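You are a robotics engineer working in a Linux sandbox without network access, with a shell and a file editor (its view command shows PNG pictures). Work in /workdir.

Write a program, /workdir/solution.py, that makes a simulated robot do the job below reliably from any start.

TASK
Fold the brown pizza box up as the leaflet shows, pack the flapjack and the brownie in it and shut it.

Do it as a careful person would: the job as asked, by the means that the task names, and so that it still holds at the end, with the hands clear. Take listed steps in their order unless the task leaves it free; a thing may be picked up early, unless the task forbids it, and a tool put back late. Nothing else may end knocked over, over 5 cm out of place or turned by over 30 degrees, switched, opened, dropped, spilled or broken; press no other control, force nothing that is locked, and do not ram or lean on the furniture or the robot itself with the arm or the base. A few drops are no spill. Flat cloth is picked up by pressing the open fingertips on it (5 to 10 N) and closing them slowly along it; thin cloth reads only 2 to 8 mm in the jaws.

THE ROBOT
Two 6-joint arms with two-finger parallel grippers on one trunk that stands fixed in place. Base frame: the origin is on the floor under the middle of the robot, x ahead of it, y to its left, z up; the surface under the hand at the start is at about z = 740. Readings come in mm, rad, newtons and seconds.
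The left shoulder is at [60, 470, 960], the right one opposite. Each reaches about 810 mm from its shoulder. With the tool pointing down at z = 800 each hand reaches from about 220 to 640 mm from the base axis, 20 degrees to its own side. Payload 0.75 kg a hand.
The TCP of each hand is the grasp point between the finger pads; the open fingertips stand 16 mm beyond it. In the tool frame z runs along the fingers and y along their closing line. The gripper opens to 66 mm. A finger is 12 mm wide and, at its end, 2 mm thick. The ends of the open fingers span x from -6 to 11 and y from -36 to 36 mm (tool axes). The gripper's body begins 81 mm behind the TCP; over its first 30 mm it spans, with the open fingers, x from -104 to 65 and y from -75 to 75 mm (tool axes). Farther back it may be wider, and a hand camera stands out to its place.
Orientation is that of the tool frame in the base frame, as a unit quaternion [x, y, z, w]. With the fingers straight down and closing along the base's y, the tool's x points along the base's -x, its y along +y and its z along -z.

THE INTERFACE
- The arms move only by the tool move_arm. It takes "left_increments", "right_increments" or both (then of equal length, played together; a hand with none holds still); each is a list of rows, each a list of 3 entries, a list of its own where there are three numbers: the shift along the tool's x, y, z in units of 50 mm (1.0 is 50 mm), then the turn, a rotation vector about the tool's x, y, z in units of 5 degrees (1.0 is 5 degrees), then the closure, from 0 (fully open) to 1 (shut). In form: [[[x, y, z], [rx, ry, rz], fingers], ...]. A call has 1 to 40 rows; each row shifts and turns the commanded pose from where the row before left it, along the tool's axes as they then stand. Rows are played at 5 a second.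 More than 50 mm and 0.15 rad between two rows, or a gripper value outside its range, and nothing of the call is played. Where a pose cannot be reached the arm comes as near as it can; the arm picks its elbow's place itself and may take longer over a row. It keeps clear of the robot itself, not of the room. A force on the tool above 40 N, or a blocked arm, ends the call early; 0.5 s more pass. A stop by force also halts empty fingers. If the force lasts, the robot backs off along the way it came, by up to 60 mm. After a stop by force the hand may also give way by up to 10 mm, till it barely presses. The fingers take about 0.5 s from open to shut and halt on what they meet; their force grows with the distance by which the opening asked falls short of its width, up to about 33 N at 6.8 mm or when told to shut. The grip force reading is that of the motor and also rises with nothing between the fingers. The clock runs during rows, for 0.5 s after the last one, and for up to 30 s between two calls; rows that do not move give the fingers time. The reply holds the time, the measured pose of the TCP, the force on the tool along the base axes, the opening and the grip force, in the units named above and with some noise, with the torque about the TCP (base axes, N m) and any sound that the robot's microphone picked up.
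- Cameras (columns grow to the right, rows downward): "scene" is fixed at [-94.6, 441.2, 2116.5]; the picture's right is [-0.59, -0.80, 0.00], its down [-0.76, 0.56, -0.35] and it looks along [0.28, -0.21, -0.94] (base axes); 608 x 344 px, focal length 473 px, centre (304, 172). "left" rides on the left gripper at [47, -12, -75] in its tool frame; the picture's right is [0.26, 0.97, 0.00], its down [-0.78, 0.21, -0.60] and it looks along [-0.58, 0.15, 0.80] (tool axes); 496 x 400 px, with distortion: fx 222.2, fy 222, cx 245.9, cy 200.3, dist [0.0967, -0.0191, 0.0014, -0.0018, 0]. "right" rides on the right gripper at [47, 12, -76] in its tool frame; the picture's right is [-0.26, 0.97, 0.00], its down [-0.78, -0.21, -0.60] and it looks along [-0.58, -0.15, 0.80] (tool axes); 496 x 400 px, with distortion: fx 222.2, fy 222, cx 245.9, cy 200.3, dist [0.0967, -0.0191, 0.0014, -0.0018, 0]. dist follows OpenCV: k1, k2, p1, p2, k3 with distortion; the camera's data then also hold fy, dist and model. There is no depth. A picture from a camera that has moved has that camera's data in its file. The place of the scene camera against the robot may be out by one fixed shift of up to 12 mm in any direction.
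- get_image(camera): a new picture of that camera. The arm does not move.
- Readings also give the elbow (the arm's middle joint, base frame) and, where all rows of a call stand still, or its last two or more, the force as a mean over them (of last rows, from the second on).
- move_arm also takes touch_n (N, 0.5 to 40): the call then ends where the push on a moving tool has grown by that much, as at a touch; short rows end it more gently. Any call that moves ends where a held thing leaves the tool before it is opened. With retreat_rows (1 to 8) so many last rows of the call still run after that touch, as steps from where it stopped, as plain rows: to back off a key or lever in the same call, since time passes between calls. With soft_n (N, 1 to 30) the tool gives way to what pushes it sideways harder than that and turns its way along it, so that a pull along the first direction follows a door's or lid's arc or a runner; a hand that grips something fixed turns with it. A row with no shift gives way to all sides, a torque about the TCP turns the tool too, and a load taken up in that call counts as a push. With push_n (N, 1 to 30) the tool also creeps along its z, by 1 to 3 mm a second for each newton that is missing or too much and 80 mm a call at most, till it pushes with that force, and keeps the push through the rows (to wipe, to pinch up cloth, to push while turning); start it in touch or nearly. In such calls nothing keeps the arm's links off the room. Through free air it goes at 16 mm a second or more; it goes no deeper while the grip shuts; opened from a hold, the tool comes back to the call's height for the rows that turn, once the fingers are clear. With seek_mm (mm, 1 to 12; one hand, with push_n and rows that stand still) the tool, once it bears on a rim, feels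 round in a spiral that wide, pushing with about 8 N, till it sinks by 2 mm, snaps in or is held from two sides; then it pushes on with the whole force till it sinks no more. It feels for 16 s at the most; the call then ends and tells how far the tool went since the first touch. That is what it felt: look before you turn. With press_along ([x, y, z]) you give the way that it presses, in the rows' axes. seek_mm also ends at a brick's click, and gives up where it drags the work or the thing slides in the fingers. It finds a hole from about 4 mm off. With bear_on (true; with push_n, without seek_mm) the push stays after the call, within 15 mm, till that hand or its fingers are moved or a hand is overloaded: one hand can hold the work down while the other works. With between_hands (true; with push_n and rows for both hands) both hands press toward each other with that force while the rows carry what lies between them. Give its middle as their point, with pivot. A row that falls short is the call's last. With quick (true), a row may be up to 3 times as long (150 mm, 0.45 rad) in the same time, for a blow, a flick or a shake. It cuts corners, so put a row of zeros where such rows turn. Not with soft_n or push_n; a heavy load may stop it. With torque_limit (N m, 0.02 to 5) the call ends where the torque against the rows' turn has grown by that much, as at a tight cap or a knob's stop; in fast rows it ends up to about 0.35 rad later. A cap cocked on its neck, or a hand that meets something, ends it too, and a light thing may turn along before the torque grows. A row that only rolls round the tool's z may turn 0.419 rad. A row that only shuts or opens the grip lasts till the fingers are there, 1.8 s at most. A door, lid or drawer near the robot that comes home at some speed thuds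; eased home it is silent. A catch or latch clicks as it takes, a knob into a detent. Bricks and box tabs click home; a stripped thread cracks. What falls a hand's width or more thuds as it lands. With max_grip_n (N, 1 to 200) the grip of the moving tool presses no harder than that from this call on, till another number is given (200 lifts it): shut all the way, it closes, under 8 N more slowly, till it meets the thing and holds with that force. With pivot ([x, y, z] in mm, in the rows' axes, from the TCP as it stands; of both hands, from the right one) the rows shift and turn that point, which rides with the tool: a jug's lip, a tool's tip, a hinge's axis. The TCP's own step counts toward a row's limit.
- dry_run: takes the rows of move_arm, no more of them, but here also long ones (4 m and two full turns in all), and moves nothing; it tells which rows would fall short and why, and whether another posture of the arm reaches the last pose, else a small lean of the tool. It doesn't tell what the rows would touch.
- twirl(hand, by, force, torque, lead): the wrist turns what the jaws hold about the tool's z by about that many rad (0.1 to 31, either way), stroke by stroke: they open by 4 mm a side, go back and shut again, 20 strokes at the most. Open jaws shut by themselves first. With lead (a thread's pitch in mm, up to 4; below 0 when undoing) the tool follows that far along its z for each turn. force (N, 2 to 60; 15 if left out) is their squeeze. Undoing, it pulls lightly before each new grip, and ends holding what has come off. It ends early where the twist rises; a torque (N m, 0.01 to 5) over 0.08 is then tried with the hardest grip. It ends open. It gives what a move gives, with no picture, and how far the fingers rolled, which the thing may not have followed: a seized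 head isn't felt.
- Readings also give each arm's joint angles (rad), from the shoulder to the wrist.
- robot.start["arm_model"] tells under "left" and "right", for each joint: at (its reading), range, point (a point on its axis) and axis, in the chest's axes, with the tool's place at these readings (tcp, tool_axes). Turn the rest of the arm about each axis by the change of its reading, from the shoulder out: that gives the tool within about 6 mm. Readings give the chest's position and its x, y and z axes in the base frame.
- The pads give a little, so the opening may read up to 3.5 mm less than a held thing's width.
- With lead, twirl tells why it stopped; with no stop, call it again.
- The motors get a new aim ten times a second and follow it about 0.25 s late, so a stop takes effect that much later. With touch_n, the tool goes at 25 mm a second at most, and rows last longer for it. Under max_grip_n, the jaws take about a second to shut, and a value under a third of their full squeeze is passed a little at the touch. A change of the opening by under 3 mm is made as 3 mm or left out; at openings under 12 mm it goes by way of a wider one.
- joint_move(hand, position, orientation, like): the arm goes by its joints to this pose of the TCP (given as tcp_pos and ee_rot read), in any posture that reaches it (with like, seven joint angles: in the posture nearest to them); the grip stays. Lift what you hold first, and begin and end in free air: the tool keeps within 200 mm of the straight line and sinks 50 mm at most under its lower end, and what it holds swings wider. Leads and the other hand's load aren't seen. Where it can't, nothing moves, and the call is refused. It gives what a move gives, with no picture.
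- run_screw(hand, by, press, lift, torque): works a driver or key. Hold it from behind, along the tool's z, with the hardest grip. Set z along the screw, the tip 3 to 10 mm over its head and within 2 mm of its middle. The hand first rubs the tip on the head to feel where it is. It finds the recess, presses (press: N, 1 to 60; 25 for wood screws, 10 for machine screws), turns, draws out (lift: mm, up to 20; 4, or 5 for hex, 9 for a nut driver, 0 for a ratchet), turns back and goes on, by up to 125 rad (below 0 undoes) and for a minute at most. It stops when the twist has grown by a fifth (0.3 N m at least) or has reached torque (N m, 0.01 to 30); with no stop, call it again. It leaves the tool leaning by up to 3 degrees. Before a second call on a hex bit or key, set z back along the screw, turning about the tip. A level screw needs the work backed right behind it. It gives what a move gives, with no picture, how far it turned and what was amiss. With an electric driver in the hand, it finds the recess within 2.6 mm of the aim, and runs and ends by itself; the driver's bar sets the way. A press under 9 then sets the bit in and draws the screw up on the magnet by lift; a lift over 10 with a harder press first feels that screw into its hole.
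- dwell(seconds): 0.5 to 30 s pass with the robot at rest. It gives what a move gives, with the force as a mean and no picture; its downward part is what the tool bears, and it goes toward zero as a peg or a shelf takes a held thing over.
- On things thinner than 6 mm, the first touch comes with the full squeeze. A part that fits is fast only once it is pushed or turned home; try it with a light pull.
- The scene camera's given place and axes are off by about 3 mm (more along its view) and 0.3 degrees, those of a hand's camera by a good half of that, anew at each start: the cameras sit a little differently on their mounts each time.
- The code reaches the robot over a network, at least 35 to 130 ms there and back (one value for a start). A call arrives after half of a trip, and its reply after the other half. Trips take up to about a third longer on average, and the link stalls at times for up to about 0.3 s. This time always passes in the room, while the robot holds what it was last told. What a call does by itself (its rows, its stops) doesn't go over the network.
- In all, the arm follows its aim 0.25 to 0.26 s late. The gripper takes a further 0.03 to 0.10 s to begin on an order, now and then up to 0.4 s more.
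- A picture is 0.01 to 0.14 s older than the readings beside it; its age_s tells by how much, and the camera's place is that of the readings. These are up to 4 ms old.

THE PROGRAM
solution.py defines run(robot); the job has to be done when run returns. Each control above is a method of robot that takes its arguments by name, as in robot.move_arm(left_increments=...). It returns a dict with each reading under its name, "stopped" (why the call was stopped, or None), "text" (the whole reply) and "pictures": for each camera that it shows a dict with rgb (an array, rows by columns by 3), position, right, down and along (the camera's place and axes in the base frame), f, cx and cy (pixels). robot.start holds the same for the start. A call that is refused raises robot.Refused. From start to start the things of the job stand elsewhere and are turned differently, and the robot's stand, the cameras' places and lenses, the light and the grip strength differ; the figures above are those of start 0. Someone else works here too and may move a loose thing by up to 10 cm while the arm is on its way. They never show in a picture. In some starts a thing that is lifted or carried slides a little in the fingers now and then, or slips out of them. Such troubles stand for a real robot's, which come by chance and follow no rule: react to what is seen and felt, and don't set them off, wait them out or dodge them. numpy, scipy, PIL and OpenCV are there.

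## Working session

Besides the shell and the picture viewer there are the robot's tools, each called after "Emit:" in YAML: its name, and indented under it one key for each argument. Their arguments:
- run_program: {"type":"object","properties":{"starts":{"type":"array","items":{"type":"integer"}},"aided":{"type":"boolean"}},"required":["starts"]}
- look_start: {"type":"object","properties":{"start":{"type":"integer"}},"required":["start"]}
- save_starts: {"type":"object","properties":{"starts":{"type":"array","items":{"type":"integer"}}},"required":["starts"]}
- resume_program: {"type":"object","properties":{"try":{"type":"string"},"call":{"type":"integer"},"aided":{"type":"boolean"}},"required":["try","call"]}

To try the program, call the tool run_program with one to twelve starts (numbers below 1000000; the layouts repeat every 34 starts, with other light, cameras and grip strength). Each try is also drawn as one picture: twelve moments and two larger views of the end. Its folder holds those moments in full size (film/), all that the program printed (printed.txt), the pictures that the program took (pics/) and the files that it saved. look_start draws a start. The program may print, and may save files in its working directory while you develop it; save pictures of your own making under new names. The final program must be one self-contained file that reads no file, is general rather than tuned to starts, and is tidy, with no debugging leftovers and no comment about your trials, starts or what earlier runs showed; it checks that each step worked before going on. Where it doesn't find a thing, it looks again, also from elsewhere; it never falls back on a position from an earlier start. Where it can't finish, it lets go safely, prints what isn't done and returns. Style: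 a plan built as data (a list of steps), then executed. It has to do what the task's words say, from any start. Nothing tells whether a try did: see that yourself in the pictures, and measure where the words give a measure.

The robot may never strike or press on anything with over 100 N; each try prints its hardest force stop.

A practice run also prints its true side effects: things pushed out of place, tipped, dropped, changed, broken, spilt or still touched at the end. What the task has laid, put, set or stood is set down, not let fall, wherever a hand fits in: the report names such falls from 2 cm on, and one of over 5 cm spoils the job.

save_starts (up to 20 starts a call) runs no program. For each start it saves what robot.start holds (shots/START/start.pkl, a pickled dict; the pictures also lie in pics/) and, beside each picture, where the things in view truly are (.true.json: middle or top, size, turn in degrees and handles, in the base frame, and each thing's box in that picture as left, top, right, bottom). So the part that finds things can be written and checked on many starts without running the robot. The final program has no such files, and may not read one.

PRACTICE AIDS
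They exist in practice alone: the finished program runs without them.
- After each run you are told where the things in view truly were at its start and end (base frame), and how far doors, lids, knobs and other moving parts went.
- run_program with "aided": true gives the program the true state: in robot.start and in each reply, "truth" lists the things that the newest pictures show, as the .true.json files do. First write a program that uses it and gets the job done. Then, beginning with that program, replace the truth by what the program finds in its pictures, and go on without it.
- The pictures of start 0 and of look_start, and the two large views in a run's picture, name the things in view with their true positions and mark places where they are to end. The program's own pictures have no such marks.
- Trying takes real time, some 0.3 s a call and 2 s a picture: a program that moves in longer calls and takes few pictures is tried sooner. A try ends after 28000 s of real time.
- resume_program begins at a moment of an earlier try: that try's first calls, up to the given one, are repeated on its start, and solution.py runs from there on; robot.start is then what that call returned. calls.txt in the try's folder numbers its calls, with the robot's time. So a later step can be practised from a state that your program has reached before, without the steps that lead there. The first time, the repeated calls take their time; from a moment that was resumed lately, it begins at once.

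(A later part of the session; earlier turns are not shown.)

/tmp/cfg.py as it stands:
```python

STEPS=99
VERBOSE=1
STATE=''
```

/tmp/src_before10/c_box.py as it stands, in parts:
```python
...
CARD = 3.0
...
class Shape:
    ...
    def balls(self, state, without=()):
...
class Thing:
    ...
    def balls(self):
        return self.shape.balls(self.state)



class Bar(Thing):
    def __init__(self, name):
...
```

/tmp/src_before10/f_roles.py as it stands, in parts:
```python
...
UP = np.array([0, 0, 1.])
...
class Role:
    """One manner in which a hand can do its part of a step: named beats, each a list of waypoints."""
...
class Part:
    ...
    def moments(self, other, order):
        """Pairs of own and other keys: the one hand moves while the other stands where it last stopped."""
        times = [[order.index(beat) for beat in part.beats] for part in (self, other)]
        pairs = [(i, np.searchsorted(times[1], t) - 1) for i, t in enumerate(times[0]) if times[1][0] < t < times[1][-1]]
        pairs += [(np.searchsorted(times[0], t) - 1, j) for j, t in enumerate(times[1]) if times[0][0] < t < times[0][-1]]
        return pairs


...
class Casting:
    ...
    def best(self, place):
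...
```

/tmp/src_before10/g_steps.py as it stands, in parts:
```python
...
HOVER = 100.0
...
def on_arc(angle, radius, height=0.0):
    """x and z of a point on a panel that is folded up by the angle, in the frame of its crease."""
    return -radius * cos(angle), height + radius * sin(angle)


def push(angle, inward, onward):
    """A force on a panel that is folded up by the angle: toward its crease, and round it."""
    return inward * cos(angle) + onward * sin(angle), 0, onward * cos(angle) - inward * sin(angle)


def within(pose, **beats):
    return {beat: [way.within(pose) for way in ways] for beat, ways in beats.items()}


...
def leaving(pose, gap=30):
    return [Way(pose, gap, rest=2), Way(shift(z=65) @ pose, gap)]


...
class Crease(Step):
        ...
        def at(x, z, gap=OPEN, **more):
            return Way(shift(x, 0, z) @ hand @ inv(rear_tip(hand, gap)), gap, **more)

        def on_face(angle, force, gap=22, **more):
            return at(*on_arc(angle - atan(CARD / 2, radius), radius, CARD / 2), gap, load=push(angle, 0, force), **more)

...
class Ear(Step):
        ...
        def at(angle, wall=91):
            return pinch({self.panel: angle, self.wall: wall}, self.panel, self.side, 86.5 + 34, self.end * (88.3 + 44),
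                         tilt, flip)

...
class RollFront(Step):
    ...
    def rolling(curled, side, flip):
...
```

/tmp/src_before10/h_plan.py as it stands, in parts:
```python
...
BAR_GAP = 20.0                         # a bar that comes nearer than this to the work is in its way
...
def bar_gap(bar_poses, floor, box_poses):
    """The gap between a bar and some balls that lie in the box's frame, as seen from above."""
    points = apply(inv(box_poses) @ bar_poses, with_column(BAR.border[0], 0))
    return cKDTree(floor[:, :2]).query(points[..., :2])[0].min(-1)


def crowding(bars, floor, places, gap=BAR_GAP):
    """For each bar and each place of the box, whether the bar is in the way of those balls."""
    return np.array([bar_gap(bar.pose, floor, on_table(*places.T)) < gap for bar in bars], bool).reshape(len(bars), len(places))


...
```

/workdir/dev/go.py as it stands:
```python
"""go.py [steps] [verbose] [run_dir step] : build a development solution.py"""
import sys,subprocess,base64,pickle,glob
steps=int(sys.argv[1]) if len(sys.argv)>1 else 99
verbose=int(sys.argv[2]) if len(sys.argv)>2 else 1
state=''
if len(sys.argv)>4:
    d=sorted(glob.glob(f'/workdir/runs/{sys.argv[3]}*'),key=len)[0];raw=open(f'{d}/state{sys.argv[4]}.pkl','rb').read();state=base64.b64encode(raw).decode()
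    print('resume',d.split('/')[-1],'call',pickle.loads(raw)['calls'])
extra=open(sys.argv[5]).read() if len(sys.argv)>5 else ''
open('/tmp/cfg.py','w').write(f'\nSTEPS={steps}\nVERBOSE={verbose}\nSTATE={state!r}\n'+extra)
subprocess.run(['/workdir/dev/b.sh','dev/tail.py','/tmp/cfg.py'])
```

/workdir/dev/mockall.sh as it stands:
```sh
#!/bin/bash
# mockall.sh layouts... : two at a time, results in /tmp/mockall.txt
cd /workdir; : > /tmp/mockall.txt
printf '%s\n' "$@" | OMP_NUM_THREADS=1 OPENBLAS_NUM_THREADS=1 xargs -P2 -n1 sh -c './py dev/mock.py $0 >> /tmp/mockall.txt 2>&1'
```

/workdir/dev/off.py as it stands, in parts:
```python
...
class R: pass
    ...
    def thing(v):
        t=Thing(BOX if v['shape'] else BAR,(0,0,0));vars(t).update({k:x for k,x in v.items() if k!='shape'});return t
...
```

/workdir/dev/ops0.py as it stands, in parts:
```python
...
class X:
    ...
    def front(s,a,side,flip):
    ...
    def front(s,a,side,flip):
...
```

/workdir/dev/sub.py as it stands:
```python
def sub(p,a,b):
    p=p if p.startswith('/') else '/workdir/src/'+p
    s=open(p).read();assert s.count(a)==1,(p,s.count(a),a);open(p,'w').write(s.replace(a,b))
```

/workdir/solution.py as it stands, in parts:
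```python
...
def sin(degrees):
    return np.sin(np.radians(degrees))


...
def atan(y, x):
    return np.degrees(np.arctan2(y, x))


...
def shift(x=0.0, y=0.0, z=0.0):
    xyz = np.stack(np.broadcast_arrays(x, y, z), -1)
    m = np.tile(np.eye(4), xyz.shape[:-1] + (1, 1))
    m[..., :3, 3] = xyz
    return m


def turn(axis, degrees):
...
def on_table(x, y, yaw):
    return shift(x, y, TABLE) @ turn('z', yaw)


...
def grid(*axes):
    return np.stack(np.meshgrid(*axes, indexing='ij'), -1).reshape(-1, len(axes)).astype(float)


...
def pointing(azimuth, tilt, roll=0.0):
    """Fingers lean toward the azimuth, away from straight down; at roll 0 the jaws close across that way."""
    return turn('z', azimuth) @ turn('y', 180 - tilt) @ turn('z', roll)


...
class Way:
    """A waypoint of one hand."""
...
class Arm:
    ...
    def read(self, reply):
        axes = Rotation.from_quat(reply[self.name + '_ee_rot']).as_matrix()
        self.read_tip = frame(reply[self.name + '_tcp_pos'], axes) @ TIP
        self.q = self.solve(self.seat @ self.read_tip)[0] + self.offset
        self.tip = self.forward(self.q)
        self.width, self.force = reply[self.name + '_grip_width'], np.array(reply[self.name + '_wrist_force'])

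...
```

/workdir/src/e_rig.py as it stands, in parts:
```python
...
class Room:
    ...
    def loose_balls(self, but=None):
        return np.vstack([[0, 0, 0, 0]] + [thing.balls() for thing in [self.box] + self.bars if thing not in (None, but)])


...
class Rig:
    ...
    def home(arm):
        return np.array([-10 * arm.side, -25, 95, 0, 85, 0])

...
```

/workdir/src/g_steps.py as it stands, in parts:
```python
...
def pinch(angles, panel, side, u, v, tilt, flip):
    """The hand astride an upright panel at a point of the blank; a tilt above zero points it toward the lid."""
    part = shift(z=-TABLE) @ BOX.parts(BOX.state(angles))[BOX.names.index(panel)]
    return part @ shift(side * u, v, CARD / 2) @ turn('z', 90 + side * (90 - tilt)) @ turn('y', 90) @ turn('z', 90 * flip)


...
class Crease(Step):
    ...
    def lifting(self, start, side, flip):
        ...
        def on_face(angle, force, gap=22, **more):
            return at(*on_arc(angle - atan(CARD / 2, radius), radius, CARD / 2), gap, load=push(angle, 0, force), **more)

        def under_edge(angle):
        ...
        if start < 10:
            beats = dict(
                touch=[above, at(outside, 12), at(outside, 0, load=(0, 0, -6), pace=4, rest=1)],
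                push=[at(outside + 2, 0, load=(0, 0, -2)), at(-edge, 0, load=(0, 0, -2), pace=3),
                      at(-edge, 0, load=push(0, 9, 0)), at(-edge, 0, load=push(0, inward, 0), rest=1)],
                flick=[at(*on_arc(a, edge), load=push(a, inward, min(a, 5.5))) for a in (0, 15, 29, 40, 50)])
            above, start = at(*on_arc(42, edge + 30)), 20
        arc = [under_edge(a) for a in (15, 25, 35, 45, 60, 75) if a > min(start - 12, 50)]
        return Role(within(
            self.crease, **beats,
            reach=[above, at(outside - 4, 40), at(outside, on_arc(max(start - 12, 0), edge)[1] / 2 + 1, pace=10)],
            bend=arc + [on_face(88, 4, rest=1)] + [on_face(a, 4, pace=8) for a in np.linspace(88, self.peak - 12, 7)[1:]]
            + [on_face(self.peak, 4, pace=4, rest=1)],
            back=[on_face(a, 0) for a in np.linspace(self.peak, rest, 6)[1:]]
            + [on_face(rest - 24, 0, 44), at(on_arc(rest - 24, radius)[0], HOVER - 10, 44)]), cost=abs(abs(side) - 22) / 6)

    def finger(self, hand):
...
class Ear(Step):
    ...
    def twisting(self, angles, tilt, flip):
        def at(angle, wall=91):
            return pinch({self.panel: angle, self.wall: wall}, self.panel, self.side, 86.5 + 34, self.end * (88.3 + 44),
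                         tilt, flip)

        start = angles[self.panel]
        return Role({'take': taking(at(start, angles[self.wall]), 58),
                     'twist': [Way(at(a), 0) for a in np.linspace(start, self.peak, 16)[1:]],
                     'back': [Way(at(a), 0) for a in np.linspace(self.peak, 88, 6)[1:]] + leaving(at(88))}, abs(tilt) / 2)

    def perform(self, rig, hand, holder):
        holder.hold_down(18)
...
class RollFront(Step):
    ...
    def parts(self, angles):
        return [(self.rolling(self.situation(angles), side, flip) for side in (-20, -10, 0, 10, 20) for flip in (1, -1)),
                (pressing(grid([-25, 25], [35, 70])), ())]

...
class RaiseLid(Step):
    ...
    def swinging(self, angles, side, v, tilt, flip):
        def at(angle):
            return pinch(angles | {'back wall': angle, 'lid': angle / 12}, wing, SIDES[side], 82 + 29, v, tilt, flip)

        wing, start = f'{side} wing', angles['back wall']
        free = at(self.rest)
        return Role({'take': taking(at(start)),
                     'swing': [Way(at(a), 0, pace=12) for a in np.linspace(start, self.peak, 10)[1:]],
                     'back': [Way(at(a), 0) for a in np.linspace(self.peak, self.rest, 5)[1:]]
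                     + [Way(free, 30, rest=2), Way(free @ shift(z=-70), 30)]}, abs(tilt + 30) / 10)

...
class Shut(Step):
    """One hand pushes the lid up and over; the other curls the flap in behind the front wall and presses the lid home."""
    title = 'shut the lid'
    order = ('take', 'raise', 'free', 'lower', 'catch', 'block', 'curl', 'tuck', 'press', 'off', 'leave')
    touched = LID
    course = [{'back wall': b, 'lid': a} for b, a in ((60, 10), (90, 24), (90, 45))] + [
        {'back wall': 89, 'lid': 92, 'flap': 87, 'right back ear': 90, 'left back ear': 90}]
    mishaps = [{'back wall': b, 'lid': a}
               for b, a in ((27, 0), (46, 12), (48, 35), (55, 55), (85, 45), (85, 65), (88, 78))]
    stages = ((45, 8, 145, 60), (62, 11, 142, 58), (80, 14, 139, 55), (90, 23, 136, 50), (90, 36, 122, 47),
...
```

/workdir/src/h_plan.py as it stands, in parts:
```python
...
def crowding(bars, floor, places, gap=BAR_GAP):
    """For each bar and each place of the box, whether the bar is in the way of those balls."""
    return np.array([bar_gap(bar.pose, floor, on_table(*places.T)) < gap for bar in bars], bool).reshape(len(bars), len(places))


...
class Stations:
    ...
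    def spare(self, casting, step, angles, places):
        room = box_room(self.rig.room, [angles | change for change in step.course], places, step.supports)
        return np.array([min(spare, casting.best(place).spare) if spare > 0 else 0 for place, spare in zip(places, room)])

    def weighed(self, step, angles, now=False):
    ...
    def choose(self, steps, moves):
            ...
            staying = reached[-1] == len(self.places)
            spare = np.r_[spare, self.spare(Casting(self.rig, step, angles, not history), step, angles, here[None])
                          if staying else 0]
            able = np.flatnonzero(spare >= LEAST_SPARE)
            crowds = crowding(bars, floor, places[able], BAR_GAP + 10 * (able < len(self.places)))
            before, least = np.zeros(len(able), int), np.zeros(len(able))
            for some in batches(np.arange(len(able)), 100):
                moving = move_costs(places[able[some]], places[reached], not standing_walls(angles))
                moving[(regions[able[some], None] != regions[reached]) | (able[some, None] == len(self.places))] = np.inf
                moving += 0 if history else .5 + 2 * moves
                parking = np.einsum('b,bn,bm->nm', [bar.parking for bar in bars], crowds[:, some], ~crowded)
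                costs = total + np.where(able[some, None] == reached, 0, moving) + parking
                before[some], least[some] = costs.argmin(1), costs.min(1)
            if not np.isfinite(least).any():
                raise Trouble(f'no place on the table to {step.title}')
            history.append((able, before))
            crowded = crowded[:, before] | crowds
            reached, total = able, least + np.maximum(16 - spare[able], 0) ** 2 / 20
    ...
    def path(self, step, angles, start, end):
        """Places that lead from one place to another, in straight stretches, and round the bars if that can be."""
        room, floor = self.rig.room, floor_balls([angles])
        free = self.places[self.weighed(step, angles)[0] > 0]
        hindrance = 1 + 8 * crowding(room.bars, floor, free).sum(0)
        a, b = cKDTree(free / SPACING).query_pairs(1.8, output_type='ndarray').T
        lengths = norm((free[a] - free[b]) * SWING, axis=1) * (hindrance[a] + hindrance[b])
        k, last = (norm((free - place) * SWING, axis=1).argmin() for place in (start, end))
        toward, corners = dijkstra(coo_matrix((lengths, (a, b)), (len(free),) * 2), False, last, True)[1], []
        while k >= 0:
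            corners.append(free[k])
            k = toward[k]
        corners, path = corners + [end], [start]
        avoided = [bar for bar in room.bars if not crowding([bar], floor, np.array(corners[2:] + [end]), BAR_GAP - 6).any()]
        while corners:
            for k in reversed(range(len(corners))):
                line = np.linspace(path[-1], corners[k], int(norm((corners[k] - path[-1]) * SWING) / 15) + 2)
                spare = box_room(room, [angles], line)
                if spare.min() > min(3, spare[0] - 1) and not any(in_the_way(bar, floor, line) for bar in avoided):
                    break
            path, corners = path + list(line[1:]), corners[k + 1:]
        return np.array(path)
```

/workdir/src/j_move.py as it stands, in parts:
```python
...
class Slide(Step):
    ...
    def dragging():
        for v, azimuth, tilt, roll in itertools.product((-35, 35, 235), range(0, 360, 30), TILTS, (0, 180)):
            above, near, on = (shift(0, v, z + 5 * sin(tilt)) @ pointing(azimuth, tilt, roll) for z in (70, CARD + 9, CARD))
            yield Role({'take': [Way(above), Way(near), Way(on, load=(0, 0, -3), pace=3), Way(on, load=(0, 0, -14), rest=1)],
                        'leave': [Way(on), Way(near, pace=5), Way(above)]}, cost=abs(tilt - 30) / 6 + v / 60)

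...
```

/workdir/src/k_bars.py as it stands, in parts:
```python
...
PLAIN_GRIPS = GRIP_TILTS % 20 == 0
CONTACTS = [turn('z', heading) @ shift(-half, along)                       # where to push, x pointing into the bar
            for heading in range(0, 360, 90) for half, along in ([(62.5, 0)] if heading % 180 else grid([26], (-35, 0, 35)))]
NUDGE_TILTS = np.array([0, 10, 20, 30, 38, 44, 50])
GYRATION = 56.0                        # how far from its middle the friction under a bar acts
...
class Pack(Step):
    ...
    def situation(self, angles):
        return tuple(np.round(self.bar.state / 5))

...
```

```bash
cd /workdir; cat src/d_vision.py src/i_look.py
```

```text
# ---------------------------------------------------------------- seeing

LEAFLET_WIDTH, LEAFLET_HEIGHT, LEAFLET_LEAN = 420.0, 265.0, 27.0
TABLE_FRONT, TABLE_BACK, TABLE_END = -450.0, 250.0, 650.0     # the table's edges, from the leaflet's lower edge
CELL = 4.0
MAP_X, MAP_Y = np.arange(-100, 1100, CELL), np.arange(-700, 1150, CELL)
MAP = grid(MAP_X, MAP_Y).reshape(len(MAP_X), len(MAP_Y), 2)


class View:
    """A picture and the camera that took it."""

    def __init__(self, picture, arm=None):
        self.lens, self.arm = picture, arm
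        self.read_q = arm.solve(arm.seat @ camera_pose(picture) @ inv(arm.mount))[0] if arm else None
        self.rgb = picture['rgb'].astype(np.float32)
        total = self.rgb.sum(2)
        self.brown = cv2.GaussianBlur((self.rgb[..., 0] - self.rgb[..., 2]) / (total + 30), (0, 0), .8)
        self.light = cv2.GaussianBlur(total / 3, (0, 0), .8)
        self.dark = .45 * np.percentile(self.light, 70)
        for side in (1, -1) if arm else ():
            self.hide((FINGER_CORNERS + [0, arm.width / 2, 0]) * [1, side, 1], arm.mount)

    def hide(self, corners, pose):
        """Black out what lies behind a body with these corners."""
        for image in (self.light, self.brown):
            cv2.fillConvexPoly(image, cv2.convexHull(self.project(corners, pose).astype(np.int32)), 0)

    def of_bar(self, bar, box):
        """A copy in which this bar is browner than card, and the raised panels of the box are blacked out."""
        view, lit = copy(self), self.light > self.dark
        grey = np.percentile(self.brown[lit], 15)
        logs = np.log(cv2.GaussianBlur(self.rgb, (0, 0), 1) + 4)
        *weights, constant = TINTS[bar.name]
        tint = (logs - np.median(logs[lit & (self.brown <= grey + .01)], 0)) @ weights + constant
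        view.alike = ndimage.grey_closing(np.minimum(vote(tint, .5, .3), vote(self.brown, grey + .06, .03)), 3)
        view.brown = self.brown + .04 * cv2.GaussianBlur(view.alike, (0, 0), .6)
        view.light = np.where(self.brown > grey + .08, np.maximum(self.light, self.dark + 1), self.light)
        for outline in BOX.outlines(box.state):
            if outline[:, 2].max() > TABLE + 20:
                view.hide(outline, self.pose)
        return view

    def hide_balls(self, balls):
        around = unit(grid(*[(-1, 0, 1)] * 3))
        for ball in placed(inv(self.pose), balls):
            if ball[2] > 1.5 * ball[3]:
                self.hide(ball[:3] + ball[3] * around, np.eye(4))

    @property
    def pose(self):
        if self.arm is None:
            return camera_pose(self.lens)
        return self.arm.forward(self.read_q + self.arm.offset) @ self.arm.camera

    def project(self, points, pose):
        d = apply(inv(pose), points)
        depth = np.maximum(d[..., 2], 1)
        x, y = d[..., 0] / depth, d[..., 1] / depth
        k1, k2, p1, p2, _ = self.lens.get('dist', [0] * 5)
        r2 = np.minimum(x * x + y * y, 3)
        radial, near = 1 + k1 * r2 + k2 * r2 * r2, r2 < 3
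        x, y = (x * radial + near * (2 * p1 * x * y + p2 * (r2 + 2 * x * x)),
                y * radial + near * (2 * p2 * x * y + p1 * (r2 + 2 * y * y)))
        f, fy = self.lens['f'], self.lens.get('fy', self.lens['f'])
        return np.stack([x * f + self.lens['cx'], y * fy + self.lens['cy']], -1).clip(-3e4, 3e4)

    def in_the_open(self, points):
        """Which points the robot's plate does not hide."""
        eye = self.pose[:3, 3]
        crossing = points + (eye - points) * (PLATE_TOP - 15 - TABLE) / max(eye[2] - TABLE, 120)
        return (crossing[..., 0] > PLATE_FRONT - 10) | (abs(crossing[..., 1]) > PLATE_END - 10)

    def silhouette(self, shape, state, pose):
        mask = np.zeros(self.light.shape, np.uint8)
        for part, border in zip(shape.parts(state), shape.border):
            for z in np.linspace(0, shape.thickness, 2 + int(shape.thickness / 4)):
                corners = self.project(apply(part, with_column(border, z)), pose)
                cv2.fillPoly(mask, [np.round(corners * 16).astype(np.int32)], 1, shift=4)
        return mask

    def agreement(self, shape, states, pose):
        """For each state of a thing, the brown pixels that it covers less the grey ones."""
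        masks, lit = np.array([self.silhouette(shape, state, pose) for state in states]), self.light > self.dark
        level = (np.median(self.brown[lit & masks.all(0)]) + np.percentile(self.brown[lit], 15)) / 2
        return (masks * lit * vote(self.brown, level, .03)).sum((1, 2))

    def from_above(self, image, height=0.0):
        """The image laid out on the map of the table; not a number where it shows nothing."""
        points = with_column(MAP.reshape(-1, 2), TABLE + height)
        pixels = self.project(points, self.pose)
        pixels[~self.in_the_open(points)] = -9
        pixels = pixels.reshape(MAP.shape).astype(np.float32)
        return cv2.remap(image, pixels, None, cv2.INTER_LINEAR, borderValue=[np.nan] * 3)


def sample(image, pixels, outside=np.nan):
    return ndimage.map_coordinates(image, [pixels[..., 1], pixels[..., 0]], output=float, order=1, cval=outside)


def match_outline(view, shape, state, pose, reach):
    """Look for the step from brown to grey across the shape's silhouette, up to so many pixels off.

    Gives the points of the rim that ought to show, their panels, the way outward in the picture,
    and the pixels where the step was found (not a number where none was).
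    """
    parts = shape.parts(state)[shape.owner]

    def world(points, z):
        return apply(parts, with_column(points, z)[:, None])[:, 0]

    def pixels(points, z):
        return view.project(world(points, z), pose)

    middle = pixels(shape.rim, shape.thickness / 2)
    along = pixels(shape.rim + shape.normal[:, ::-1] * [-1, 1], shape.thickness / 2) - middle
    outward = unit(along[:, ::-1] * [-1, 1])
    facing = ((pixels(shape.rim + shape.normal, shape.thickness / 2) - middle) * outward).sum(1)
    outward *= np.sign(facing)[:, None]
    height = shape.thickness * (((pixels(shape.rim, shape.thickness) - middle) * outward).sum(1) > 0)
    at = pixels(shape.rim, height)
    covered = view.silhouette(shape, state, pose)
    shows = (abs(facing) > .12 * norm(along, axis=1)) & view.in_the_open(world(shape.rim, 0))
    for step in (2, 4):
        shows &= sample(covered, at + step * outward, 1) < .3
    shows &= (sample(view.light, at + 3 * outward, 0) > view.dark) & (sample(view.light, at - 3 * outward, 0) > 0)
    at, outward = at[shows], outward[shows]

    steps = np.arange(-reach - 3, reach + 3.1, .5)
    line = at[:, None] + outward[:, None] * steps[:, None]
    brown, light = sample(view.brown, line), sample(view.light, line)
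    clear = (brown[:, :-12] - brown[:, 12:] > .06) & (light[:, 12:] > view.dark)
    slope = np.where(clear, brown[:, 4:-8] - brown[:, 8:-4], 0)
    best, each = slope.argmax(1).clip(1, slope.shape[1] - 2), np.arange(len(at))
    before, peak, after = (slope[each, best + k] for k in (-1, 0, 1))
    found = (peak > .025) & (peak >= np.maximum(before, after))
    off = steps[6:-6][best] + .25 * (before - after) / np.minimum(before - 2 * peak + after, -1e-9)
    target = at + outward * np.where(found, off, np.nan)[:, None]
    return with_column(shape.rim, height)[shows], shape.owner[shows], outward, target


@dataclass
class Fit:
    state: np.ndarray
    cov: np.ndarray
    camera: np.ndarray
    camera_cov: np.ndarray
    due: int                           # points of the rim that ought to lie on an edge in the picture
    hits: int                          # those that do

    @property
    def share(self):
        return self.hits / max(self.due, 1)


def fit_outline(view, shape, state, cov, camera_spread, reaches):
    """The state of a thing and the pose of the camera that best explain its silhouette in a picture."""
    size, pose = len(state), view.pose
    start = np.r_[state, np.zeros(6)]
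    prior = np.diag(np.r_[np.zeros(size), np.asarray(camera_spread, float) ** -2])
    prior[:size, :size] = inv(cov)
    x, information, misses = start.copy(), prior, np.zeros(0)
    for reach in reaches:
        points, owner, outward, target = match_outline(view, shape, x[:size], pose @ from_vector(x[size:]), reach)
        found = np.isfinite(target[:, 0])
        misses = np.full(len(found), np.inf)
        if found.sum() < 8:
            break
        noise = max(.8, reach / 3)
        for _ in range(3):
            trials = x + .01 * np.vstack([np.zeros(len(x)), np.eye(len(x))])
            world = apply(shape.parts(trials[:, :size])[:, owner[found]], points[found, None])[..., 0, :]
            cameras = pose @ np.array([from_vector(v) for v in trials[:, size:]])
            errors = ((view.project(world, cameras) - target[found]) * outward[found]).sum(-1)
            slopes = (errors[1:] - errors[0]) / .01
            weights = 1 / (1 + (errors[0] / max(.6, reach / 5)) ** 2) / noise ** 2
            information = prior + (slopes * weights) @ slopes.T
            x -= np.linalg.solve(information, slopes @ (weights * errors[0]) + prior @ (x - start))
        misses[found] = abs(errors[0])
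    cov = inv(information)
    return Fit(x[:size], cov[:size, :size], pose @ from_vector(x[size:]), cov[size:, size:], len(misses),
               int((misses < 1.3).sum()))


def table_map(views):
    """Colours on the map, as multiples of the table's own; not a number where no picture shows anything."""
    layers = [np.full(MAP.shape[:2] + (3,), np.nan)]
    for view in views:
        brown, light, rgb = map(view.from_above, (view.brown, view.light, view.rgb))
        lit = (light > view.dark) & (norm(MAP - [400, 100], axis=-1) < 450)
        if lit.sum() > 300:
            grey = np.percentile(brown[lit], 20)
            shown = (light > view.dark) | (brown > grey + .1)
            layers.append(np.where(shown[..., None], rgb / np.median(rgb[lit & (brown <= grey + .01)], 0), np.nan))
    layers = np.sort(layers, 0)
    count = np.isfinite(layers).sum(0, keepdims=True)
    return sum(np.take_along_axis(layers, k, 0)[0] for k in (count // 2, (count - 1) // 2)) / 2


def brownness(colours):
    return (colours[..., 0] - colours[..., 2]) / (colours.sum(-1) + 1e-6)


def vote(values, level, width):
    """From -1 well below the level to 1 well above it, and 0 where nothing is known."""
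    return np.nan_to_num(np.clip((values - level) / width, -1, 1)).astype(np.float32)


def best_places(evidence, stencil, yaws, count, spacing):
    """The places (score, x, y, yaw) where a stencil, given for each yaw, agrees best with a map."""
    scores = np.array([cv2.filter2D(evidence, -1, stencil(yaw), borderType=cv2.BORDER_CONSTANT) for yaw in yaws])
    places = []
    for _ in range(count):
        k, i, j = np.unravel_index(scores.argmax(), scores.shape)
        places.append((scores[k, i, j], MAP_X[i], MAP_Y[j], yaws[k]))
        alike = abs(wrap(yaws - yaws[k])) < spacing[1]
        scores[alike[:, None, None] & (norm(MAP - MAP[i, j], axis=-1) < spacing[0])] = -np.inf
    return places


def footprint_stencil(shape, angles, fringe):
    """Weights that add up to 1 over the shape as seen from above, and to -1 over a fringe round it."""
    def stencil(yaw):
        borders = [outline[:, 1::-1] / CELL for outline in shape.outlines(shape.state(angles, (0, 0, yaw)))]
        half = int(max(abs(b).max() for b in borders) + fringe / CELL + 2)
        inside = np.zeros((2 * half + 1,) * 2, np.uint8)
        for border in borders:
            cv2.fillPoly(inside, [np.round((border + half) * 16).astype(np.int32)], 1, shift=4)
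        around = (ndimage.distance_transform_edt(1 - inside) <= fringe / CELL) & (inside == 0)
        return (inside / inside.sum() - around / around.sum()).astype(np.float32)
    return stencil


WIDE = (30, 30, 20, 12, 8, 5, 3, 3)
NARROW = (10, 10, 6, 4, 3, 3)
SCENE = [7, 7, 7, .3, .3, .3]          # how far a camera's pose may be out: the scene's,
LOOSE = [12, 12, 12, 4, 4, 4]          # a hand's before its arm is calibrated,
TIGHT = [1, 1, 1, .2, .2, .2]          # and after


def find_box(views, guesses, yaws, hand_spread):
    """The box, folded by one of these sets of angles, or None. The first view is the scene's."""
    evidence = vote(brownness(table_map(views)), .09, .03)
    best, most = None, 60
    for angles in guesses:
        for _, *place in best_places(evidence, footprint_stencil(BOX, angles, 40), yaws, 4, (60, 40)):
            box, score = Thing(BOX, place), 0
            box.expect_place(place, 25, 6)
            box.expect_angles({name: angle for name, angle in angles.items() if angle}, 3)
            for view in views:
                search = (hand_spread, WIDE) if view.arm else (SCENE, NARROW)
                fit = fit_outline(view, BOX, box.state, box.cov, *search)
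                score += fit.hits * fit.share ** 2
                if fit.hits > 25 and fit.share > .45:
                    box.state, box.cov = fit.state, fit.cov
            if score > most:
                best, most = box, score
    return best


def find_leaflet(colours):
    """A frame at the middle of the leaflet's lower edge, or None."""
    def stencil(yaw):
        cells = grid(*[np.arange(-70, 71) * CELL] * 2)
        deep, along = (cells @ turn('z', yaw)[:2, :2]).T
        within = abs(along) < LEAFLET_WIDTH / 2
        paper = within & (deep > 0) & (deep < 14)
        front = within & (deep < 0) & (deep > -24)
        ends = ~within & (abs(along) < LEAFLET_WIDTH / 2 + 50) & (abs(deep) < 14)
        return (paper / paper.sum() - (front / front.sum() + ends / ends.sum()) / 2).reshape(141, 141).astype(np.float32)

    score, *place = best_places(vote(colours[..., 2], 1.25, .2), stencil, np.arange(-90, 91, 1.5), 1, (0, 0))[0]
    return on_table(*place) if score > 1 else None


def likeliest_place(views, room, bar):
    """Where on the table the views show most of a bar, and how well: 2 at best."""
    cells = with_column(MAP.reshape(-1, 2), TABLE)
    deep, along, _ = apply(inv(room.leaflet), cells).T
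    beyond = (deep > -5) & (abs(along) < LEAFLET_WIDTH / 2 + deep / 3) | (room.support(cells) < -25)
    layers = []
    for view in views:
        view = view.of_bar(bar, room.box)
        layers.append(view.from_above(np.where(view.light > view.dark, view.alike, np.nan), BAR.thickness - 2))
    evidence = np.nansum(layers, 0) / np.isfinite(layers).sum(0).clip(1)
    evidence[beyond.reshape(evidence.shape)] = -1
    stencil = footprint_stencil(BAR, {}, 16)
    score, *place = best_places(evidence.astype(np.float32), stencil, np.arange(-90, 90, 6.), 1, (0, 0))[0]
    return place, score


def find_bar(views, room, bar):
    """Look for a bar in the views. Tells whether a hand's camera shows it."""
    place, score = likeliest_place(views, room, bar)
    found = Thing(BAR, place).roughly(8, 6)
    for view in views if score > .9 else ():
        fit = fit_outline(view.of_bar(bar, room.box), BAR, found.state, found.cov, TIGHT, NARROW)
        if view.arm and fit.hits >= 20 and fit.share > .55:
            found.state, found.cov, bar.lost = fit.state, fit.cov, False
            room.put(bar, fit.state[:3])
    return not bar.lost


def calibrate(arms, views, blank):
    """Find the joint offsets and camera mounts that make all hand views agree on one flat blank. Tells whether they do."""
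    joints, camera, seat = [1, .4, .55, 3, 1.8, 3], [1.3, 1.3, 3, .15, .15, .15], [4.5, 4.5, 1.5, .25, .25]
    spread = np.r_[np.tile(joints + camera + seat, 2), 30, 30, 6]
    place = blank.state[:3].copy()
    x = np.zeros(len(spread))

    def adopt(x):
        for arm, part in zip(arms, x[:-3].reshape(2, -1)):
            arm.offset, arm.camera = part[:6].copy(), arm.mount @ from_vector(part[6:12])
            arm.seat = shift(*arm.shoulder) @ from_vector(np.r_[part[12:], 0]) @ shift(*-arm.shoulder)
        blank.expect_place(place + x[-3:], .01, .001)

    def misfits(x):
        adopt(x)
        return np.concatenate([x / spread] + [weight @ to_vector(inv(blank.pose @ seen) @ view.pose)
                                              for view, seen, weight in sights])

    for reaches in (WIDE, WIDE[2:], NARROW):
        adopt(x)
        sights = []
        for view in views:
            fit = fit_outline(view, BOX, blank.state, blank.cov, [20, 20, 20, 5, 5, 5], reaches)
            if fit.hits > 40 and fit.share > .55:
                cov = fit.camera_cov + np.diag([.4] * 3 + [.1] * 3) ** 2
                sights.append((view, inv(blank.pose) @ fit.camera, np.linalg.cholesky(inv(cov)).T))
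        result = optimize.least_squares(misfits, x, loss='soft_l1', f_scale=2, x_scale=spread)
        x = result.x
    adopt(x)
    agree = [view.arm for view in views if fit_outline(view, BOX, blank.state, blank.cov, TIGHT, (3, 3)).share > .6]
    return len(agree) >= .75 * len(views) and all(agree.count(arm) >= 4 for arm in arms)



# ---------------------------------------------------------------- keeping track of the things

ASIDE = [(0, 0), (-130, 0), (0, 130), (0, -130)]       # where to look from, one after another
CLEAR_LEAD = 120                       # pixels by which one guess has to beat the others
WORK_MIDDLE = np.array([400, 100, TABLE])


def varied(postures, count, start):
    """So many postures that differ as much as can be, in a handy order."""
    weight = np.array([2, 2, 2, 1, 1.5, .7])
    chosen = [postures[norm(postures - start, axis=1).argmin()]]
    while len(chosen) < count:
        chosen.append(postures[cdist(postures * weight, np.array(chosen) * weight).min(1).argmax()])
    tours = [[chosen[0], *rest] for rest in itertools.permutations(chosen[1:])]
    return min(tours, key=lambda tour: norm(np.diff(tour, axis=0), axis=1).sum())


def look_around(rig, target, count):
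    """Views of the target, so many from each hand."""
    views = []
    for arm in rig.arms:
        for far in range(380, 700, 50):
            postures = rig.viewpoints(arm, target, [far, far + 60], [0, 15, 28, 40, 50])
            if len(postures) > 60:
                break
        for q in varied(postures, count, arm.goal) if len(postures) else []:
            with suppress(Trouble):
                rig.travel(arm, q, OPEN)
                views.append(rig.look(arm))
        rig.go_home(arm)
    return views


def survey(rig, bars):
    """Find the blank, calibrate both arms on it, and find the leaflet and the bars."""
    room, pictures = rig.room, rig.robot.start['pictures']
    first = [View(pictures['scene'])] + [View(pictures[arm.name], arm) for arm in rig.arms]
    for arm in sorted(rig.arms, key=lambda arm: -arm.tip[2, 3]):
        rig.go_home(arm)
    for attempt in range(3):
        scene = rig.look()
        views = look_around(rig, WORK_MIDDLE, 2) if attempt else first
        room.box = find_box([scene] + views, [{}], np.arange(-180, 180, 6.), LOOSE)
        if room.box:
            views = look_around(rig, apply(room.box.pose, np.array([[0, 20, 0]]))[0], 6)
            if calibrate(rig.arms, views, room.box):
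                room.leaflet = find_leaflet(table_map([scene] + views))
                if room.leaflet is not None:
                    break
    else:
        raise Trouble('the blank and the leaflet were not both found')
    rig.wait(.5)
    for arm in rig.arms:
        arm.sync()
    for bar in bars:
        if not find_bar([scene] + views, room, bar):
            seek_bar(rig, bar)
        room.bars.append(bar)


def seek_bar(rig, bar):
    """Look for a lost bar where the scene's camera suggests, where it last was, and then along the table."""
    views = [rig.look()]
    place, score = likeliest_place(views, rig.room, bar)
    targets = [np.r_[place[:2], TABLE]] * int(score > .9) + [bar.pose[:3, 3]]
    for target in targets + list(apply(rig.room.leaflet, grid([-230], (-250, 0, -500, 250, 500), [0]))):
        with suppress(Trouble):
            views.append(rig.look_over(target, height=380))
            if find_bar(views[-1:], rig.room, bar):
                return
    raise Trouble(f'the {bar.name} was not found')


def miss_bars(view, room):
    """Note the bars that ought to show in a view and do not."""
    for bar in room.bars:
        belief = bar.roughly(4, 2)
        fit = fit_outline(view.of_bar(bar, room.box), BAR, belief.state, belief.cov, TIGHT, NARROW)
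        bar.lost |= fit.due > 25 and (fit.share < .4 or norm(fit.state[:2] - bar.state[:2]) > 10)


def seek_box(rig, guesses):
    """Find the box anew, folded as in one of the guesses."""
    box = rig.room.box
    for aside in ASIDE:
        views = [rig.look(), rig.look_over(apply(box.pose, np.array([[0, 60, 0]]))[0], aside, 450)]
        yaws = box.state[2] + np.arange(-60, 61, 6.)
        found = find_box(views, [box.angles | guess for guess in guesses], yaws, TIGHT)
        if found:
            return box.expect_place(found.state[:3], 8, 3)
    raise Trouble('the box was not found')


def inspect(rig, guesses, focus=(0, 0), beside=(0, 0)):
    """Find out by looking where the box lies, which guess about its angles holds, and how large they are.

    Where the pictures do not tell the guesses apart, the first is taken.
    """
    box = rig.room.box
    for attempt, least_share in enumerate((.72, .6)):
        beliefs, scores, seen = [], np.zeros(len(guesses)), False
        scores[0] = CLEAR_LEAD / 2
        for guess in guesses:
            belief = box.roughly(10, 3, 3)
            belief.expect_angles(guess, 12)
            beliefs.append(belief)
        for aside in ASIDE[:3]:
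            view = rig.look_over(apply(box.pose, np.array([[*focus, 0]]))[0], np.add(beside, aside))
            fits = [fit_outline(view, BOX, belief.state, belief.cov, TIGHT, WIDE[2:]) for belief in beliefs]
            if max(fit.share for fit in fits) < least_share:
                continue
            for belief, fit in zip(beliefs, fits):
                belief.state, belief.cov = fit.state, fit.cov
            surest = max(fits, key=lambda fit: fit.share)
            scores += view.agreement(BOX, [np.r_[surest.state[:3], fit.state[3:]] for fit in fits], surest.camera)
            best, seen = beliefs[scores.argmax()], True
            rivals = [score for score, belief in zip(scores, beliefs) if abs(belief.state - best.state).max() > 25]
            if scores.max() > max(rivals, default=0) + CLEAR_LEAD:
                break
        if seen:
            box.state, box.cov = best.state, best.cov
            miss_bars(view, rig.room)
            return
        if attempt == 0:
            seek_box(rig, guesses)
    raise Trouble('the box does not look as it should')
```

```bash
cd /workdir; awk 'length>120 {print FILENAME": "FNR": "length}' src/*.py; python3 -m pyflakes solution.py 2>&1 | head; cat dev/b.sh
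```

```text
src/d_vision.py: 271: 121
src/d_vision.py: 306: 123
src/e_rig.py: 42: 122
src/f_roles.py: 61: 121
src/f_roles.py: 62: 122
src/g_steps.py: 52: 122
src/g_steps.py: 135: 121
src/g_steps.py: 154: 121
src/g_steps.py: 157: 123
src/g_steps.py: 229: 122
src/g_steps.py: 315: 121
src/g_steps.py: 413: 122
src/h_plan.py: 32: 128
src/h_plan.py: 59: 122
src/h_plan.py: 89: 121
src/h_plan.py: 132: 124
src/j_move.py: 23: 124
src/j_move.py: 24: 125
src/k_bars.py: 16: 125
python3.13: No module named pyflakes
#!/bin/bash
# build lib.py (for offline tests) and solution.py (with optional experiment tail)
cd /workdir; cat src/[a-z]_*.py > dev/lib.py; cat dev/lib.py $@ > solution.py
```

```bash
cd /workdir; cat > /tmp/e2.py <<'E'
from sub import sub
sub('d_vision.py','''        return (paper / paper.sum() - (front / front.sum() + ends / ends.sum()) / 2).reshape(141, 141).astype(np.float32)
''','''        weights = paper / paper.sum() - (front / front.sum() + ends / ends.sum()) / 2
        return weights.reshape(141, 141).astype(np.float32)
''')
sub('d_vision.py','''    """Find the joint offsets and camera mounts that make all hand views agree on one flat blank. Tells whether they do."""''',
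'''    """Find joint offsets and camera mounts by which all hand views agree on the flat blank. Tells whether they do."""''')
sub('e_rig.py','''        return np.vstack([[0, 0, 0, 0]] + [thing.balls() for thing in [self.box] + self.bars if thing not in (None, but)])
''','''        things = [thing for thing in [self.box] + self.bars if thing not in (None, but)]
        return np.vstack([[0, 0, 0, 0]] + [thing.balls() for thing in things])
''')
sub('f_roles.py','''        times = [[order.index(beat) for beat in part.beats] for part in (self, other)]
        pairs = [(i, np.searchsorted(times[1], t) - 1) for i, t in enumerate(times[0]) if times[1][0] < t < times[1][-1]]
        pairs += [(np.searchsorted(times[0], t) - 1, j) for j, t in enumerate(times[1]) if times[0][0] < t < times[0][-1]]
        return pairs
''','''        own, theirs = ([order.index(beat) for beat in part.beats] for part in (self, other))
        return ([(i, np.searchsorted(theirs, t) - 1) for i, t in enumerate(own) if theirs[0] < t < theirs[-1]]
                + [(np.searchsorted(own, t) - 1, j) for j, t in enumerate(theirs) if own[0] < t < own[-1]])
''')
sub('g_steps.py','''    return part @ shift(side * u, v, CARD / 2) @ turn('z', 90 + side * (90 - tilt)) @ turn('y', 90) @ turn('z', 90 * flip)
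''','''    hand = turn('z', 90 + side * (90 - tilt)) @ turn('y', 90) @ turn('z', 90 * flip)
    return part @ shift(side * u, v, CARD / 2) @ hand
''')
sub('g_steps.py','''            return at(*on_arc(angle - atan(CARD / 2, radius), radius, CARD / 2), gap, load=push(angle, 0, force), **more)
''','''            x, z = on_arc(angle - atan(CARD / 2, radius), radius, CARD / 2)
            return at(x, z, gap, load=push(angle, 0, force), **more)
''')
sub('g_steps.py','''        return Role(within(
            self.crease, **beats,
            reach=[above, at(outside - 4, 40), at(outside, on_arc(max(start - 12, 0), edge)[1] / 2 + 1, pace=10)],
            bend=arc + [on_face(88, 4, rest=1)] + [on_face(a, 4, pace=8) for a in np.linspace(88, self.peak - 12, 7)[1:]]
            + [on_face(self.peak, 4, pace=4, rest=1)],
            back=[on_face(a, 0) for a in np.linspace(self.peak, rest, 6)[1:]]
            + [on_face(rest - 24, 0, 44), at(on_arc(rest - 24, radius)[0], HOVER - 10, 44)]), cost=abs(abs(side) - 22) / 6)
''','''        over = [on_face(a, 4, pace=8) for a in np.linspace(88, self.peak - 12, 7)[1:]]
        beats.update(
            reach=[above, at(outside - 4, 40), at(outside, on_arc(max(start - 12, 0), edge)[1] / 2 + 1, pace=10)],
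            bend=[*arc, on_face(88, 4, rest=1), *over, on_face(self.peak, 4, pace=4, rest=1)],
            back=[on_face(a, 0) for a in np.linspace(self.peak, rest, 6)[1:]]
            + [on_face(rest - 24, 0, 44), at(on_arc(rest - 24, radius)[0], HOVER - 10, 44)])
        return Role(within(self.crease, **beats), cost=abs(abs(side) - 22) / 6)
''')
sub('g_steps.py','''                     'back': [Way(at(a), 0) for a in np.linspace(self.peak, 88, 6)[1:]] + leaving(at(88))}, abs(tilt) / 2)
''','''                     'back': [Way(at(a), 0) for a in np.linspace(self.peak, 88, 6)[1:]] + leaving(at(88))},
                    cost=abs(tilt) / 2)
''')
sub('g_steps.py','''        return [(self.rolling(self.situation(angles), side, flip) for side in (-20, -10, 0, 10, 20) for flip in (1, -1)),
''','''        curled = self.situation(angles)
        return [(self.rolling(curled, side, flip) for side in (-20, -10, 0, 10, 20) for flip in (1, -1)),
''')
sub('g_steps.py','''    """One hand pushes the lid up and over; the other curls the flap in behind the front wall and presses the lid home."""''',
'''    """One hand pushes the lid up and over; the other curls the flap in behind the front wall and presses it home."""''')
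sub('g_steps.py','''Way(free @ shift(z=-70), 30)]}, abs(tilt + 30) / 10)''','''Way(free @ shift(z=-70), 30)]}, cost=abs(tilt + 30) / 10)''')
sub('h_plan.py','''    return np.array([bar_gap(bar.pose, floor, on_table(*places.T)) < gap for bar in bars], bool).reshape(len(bars), len(places))
''','''    gaps = np.array([bar_gap(bar.pose, floor, on_table(*places.T)) for bar in bars])
    return gaps.reshape(len(bars), len(places)) < gap
''')
sub('h_plan.py','''        return np.array([min(spare, casting.best(place).spare) if spare > 0 else 0 for place, spare in zip(places, room)])
''','''        return np.array([min(free, casting.best(place).spare) if free > 0 else 0 for place, free in zip(places, room)])
''')
sub('h_plan.py','''                moving[(regions[able[some], None] != regions[reached]) | (able[some, None] == len(self.places))] = np.inf
''','''                moving[regions[able[some], None] != regions[reached]] = np.inf
                moving[able[some] == len(self.places)] = np.inf
''')
sub('h_plan.py','''        avoided = [bar for bar in room.bars if not crowding([bar], floor, np.array(corners[2:] + [end]), BAR_GAP - 6).any()]
''','''        crowded = crowding(room.bars, floor, np.array(corners[2:] + [end]), BAR_GAP - 6).any(1)
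        avoided = list(itertools.compress(room.bars, ~crowded))
''')
sub('j_move.py','''            above, near, on = (shift(0, v, z + 5 * sin(tilt)) @ pointing(azimuth, tilt, roll) for z in (70, CARD + 9, CARD))
            yield Role({'take': [Way(above), Way(near), Way(on, load=(0, 0, -3), pace=3), Way(on, load=(0, 0, -14), rest=1)],
''','''            hand = pointing(azimuth, tilt, roll)
            above, near, on = (shift(0, v, z + 5 * sin(tilt)) @ hand for z in (70, CARD + 9, CARD))
            yield Role({'take': [Way(above), Way(near), Way(on, load=-3 * UP, pace=3), Way(on, load=-14 * UP, rest=1)],
''')
sub('k_bars.py','''CONTACTS = [turn('z', heading) @ shift(-half, along)                       # where to push, x pointing into the bar
            for heading in range(0, 360, 90) for half, along in ([(62.5, 0)] if heading % 180 else grid([26], (-35, 0, 35)))]
''','''# Where a finger may push a bar: frames on its sides and ends, x pointing into it.
CONTACTS = [turn('z', heading) @ shift(-26, along) for heading in (0, 180) for along in (-35, 0, 35)]
CONTACTS += [turn('z', heading) @ shift(-62.5) for heading in (90, 270)]
''')
sub('c_box.py','''        return self.shape.balls(self.state)



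class Bar''','''        return self.shape.balls(self.state)


class Bar''')
E
./py /tmp/e2.py; python3 - <<'E'
import glob,re
fs=sorted(glob.glob('/workdir/src/[a-z]_*.py'))
for k,f in enumerate(fs):
    s=open(f).read().strip('\n')+'\n'
    open(f,'w').write(('\n\n' if k else '')+s)
E
dev/b.sh; awk 'length>120 {print FILENAME": "FNR": "length}' src/*.py; python3 - <<'E'
import ast,re,collections
src=open('/workdir/solution.py').read();t=ast.parse(src)
print('triple blanks',len(re.findall(r'\n\n\n\n',src)))
names=collections.Counter(re.findall(r'[A-Za-z_]\w*',src))
for n in ast.walk(t):
    if isinstance(n,(ast.FunctionDef,ast.ClassDef)) and names[n.name]<2: print('unused',n.name)
    if isinstance(n,ast.Name) and isinstance(n.ctx,ast.Store) and names[n.id]<2: print('unused var',n.id)
    if isinstance(n,ast.Attribute) and isinstance(n.ctx,ast.Store) and names[n.attr]<2: print('unused attr',n.attr)
    if isinstance(n,ast.alias) and names[(n.asname or n.name).split('.')[-1]]<2: print('unused import',n.name)
    if isinstance(n,ast.FunctionDef):
        st={x.id for x in ast.walk(n) if isinstance(x,ast.Name) and isinstance(x.ctx,ast.Store)};ld={x.id for x in ast.walk(n) if isinstance(x,ast.Name) and isinstance(x.ctx,ast.Load)}
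        if st-ld-{'_'}: print(n.name,st-ld-{'_'})
E
```

```text
triple blanks 0
unused run
```

```bash
cd /workdir; python3 dev/go.py 99 1; cp solution.py /tmp/mocksrc.py; SRC=/tmp/mocksrc.py dev/mockall.sh 9 4 0 10; cat /tmp/mockall.txt; dev/b.sh; md5sum solution.py; tail -5 solution.py
```

```text
4 done mem 153 cpu 80 robot 1190s calls 426 slide 10 park 3 nudge 0 TROUBLE 0
9 done mem 156 cpu 109 robot 1164s calls 426 slide 10 park 3 nudge 0 TROUBLE 0
0 done mem 157 cpu 90 robot 1125s calls 404 slide 6 park 4 nudge 0 TROUBLE 0
10 done mem 154 cpu 71 robot 1139s calls 406 slide 7 park 3 nudge 0 TROUBLE 0
8953052638993b8431638220d293bc66  solution.py
        print('The box is folded, packed and shut.')
    except (Trouble, robot.Refused) as trouble:
        print(f'Given up: {trouble}. Not done:', '; '.join(step.title for step in plan))
        with suppress(Trouble, robot.Refused):
            rig.recover()
```

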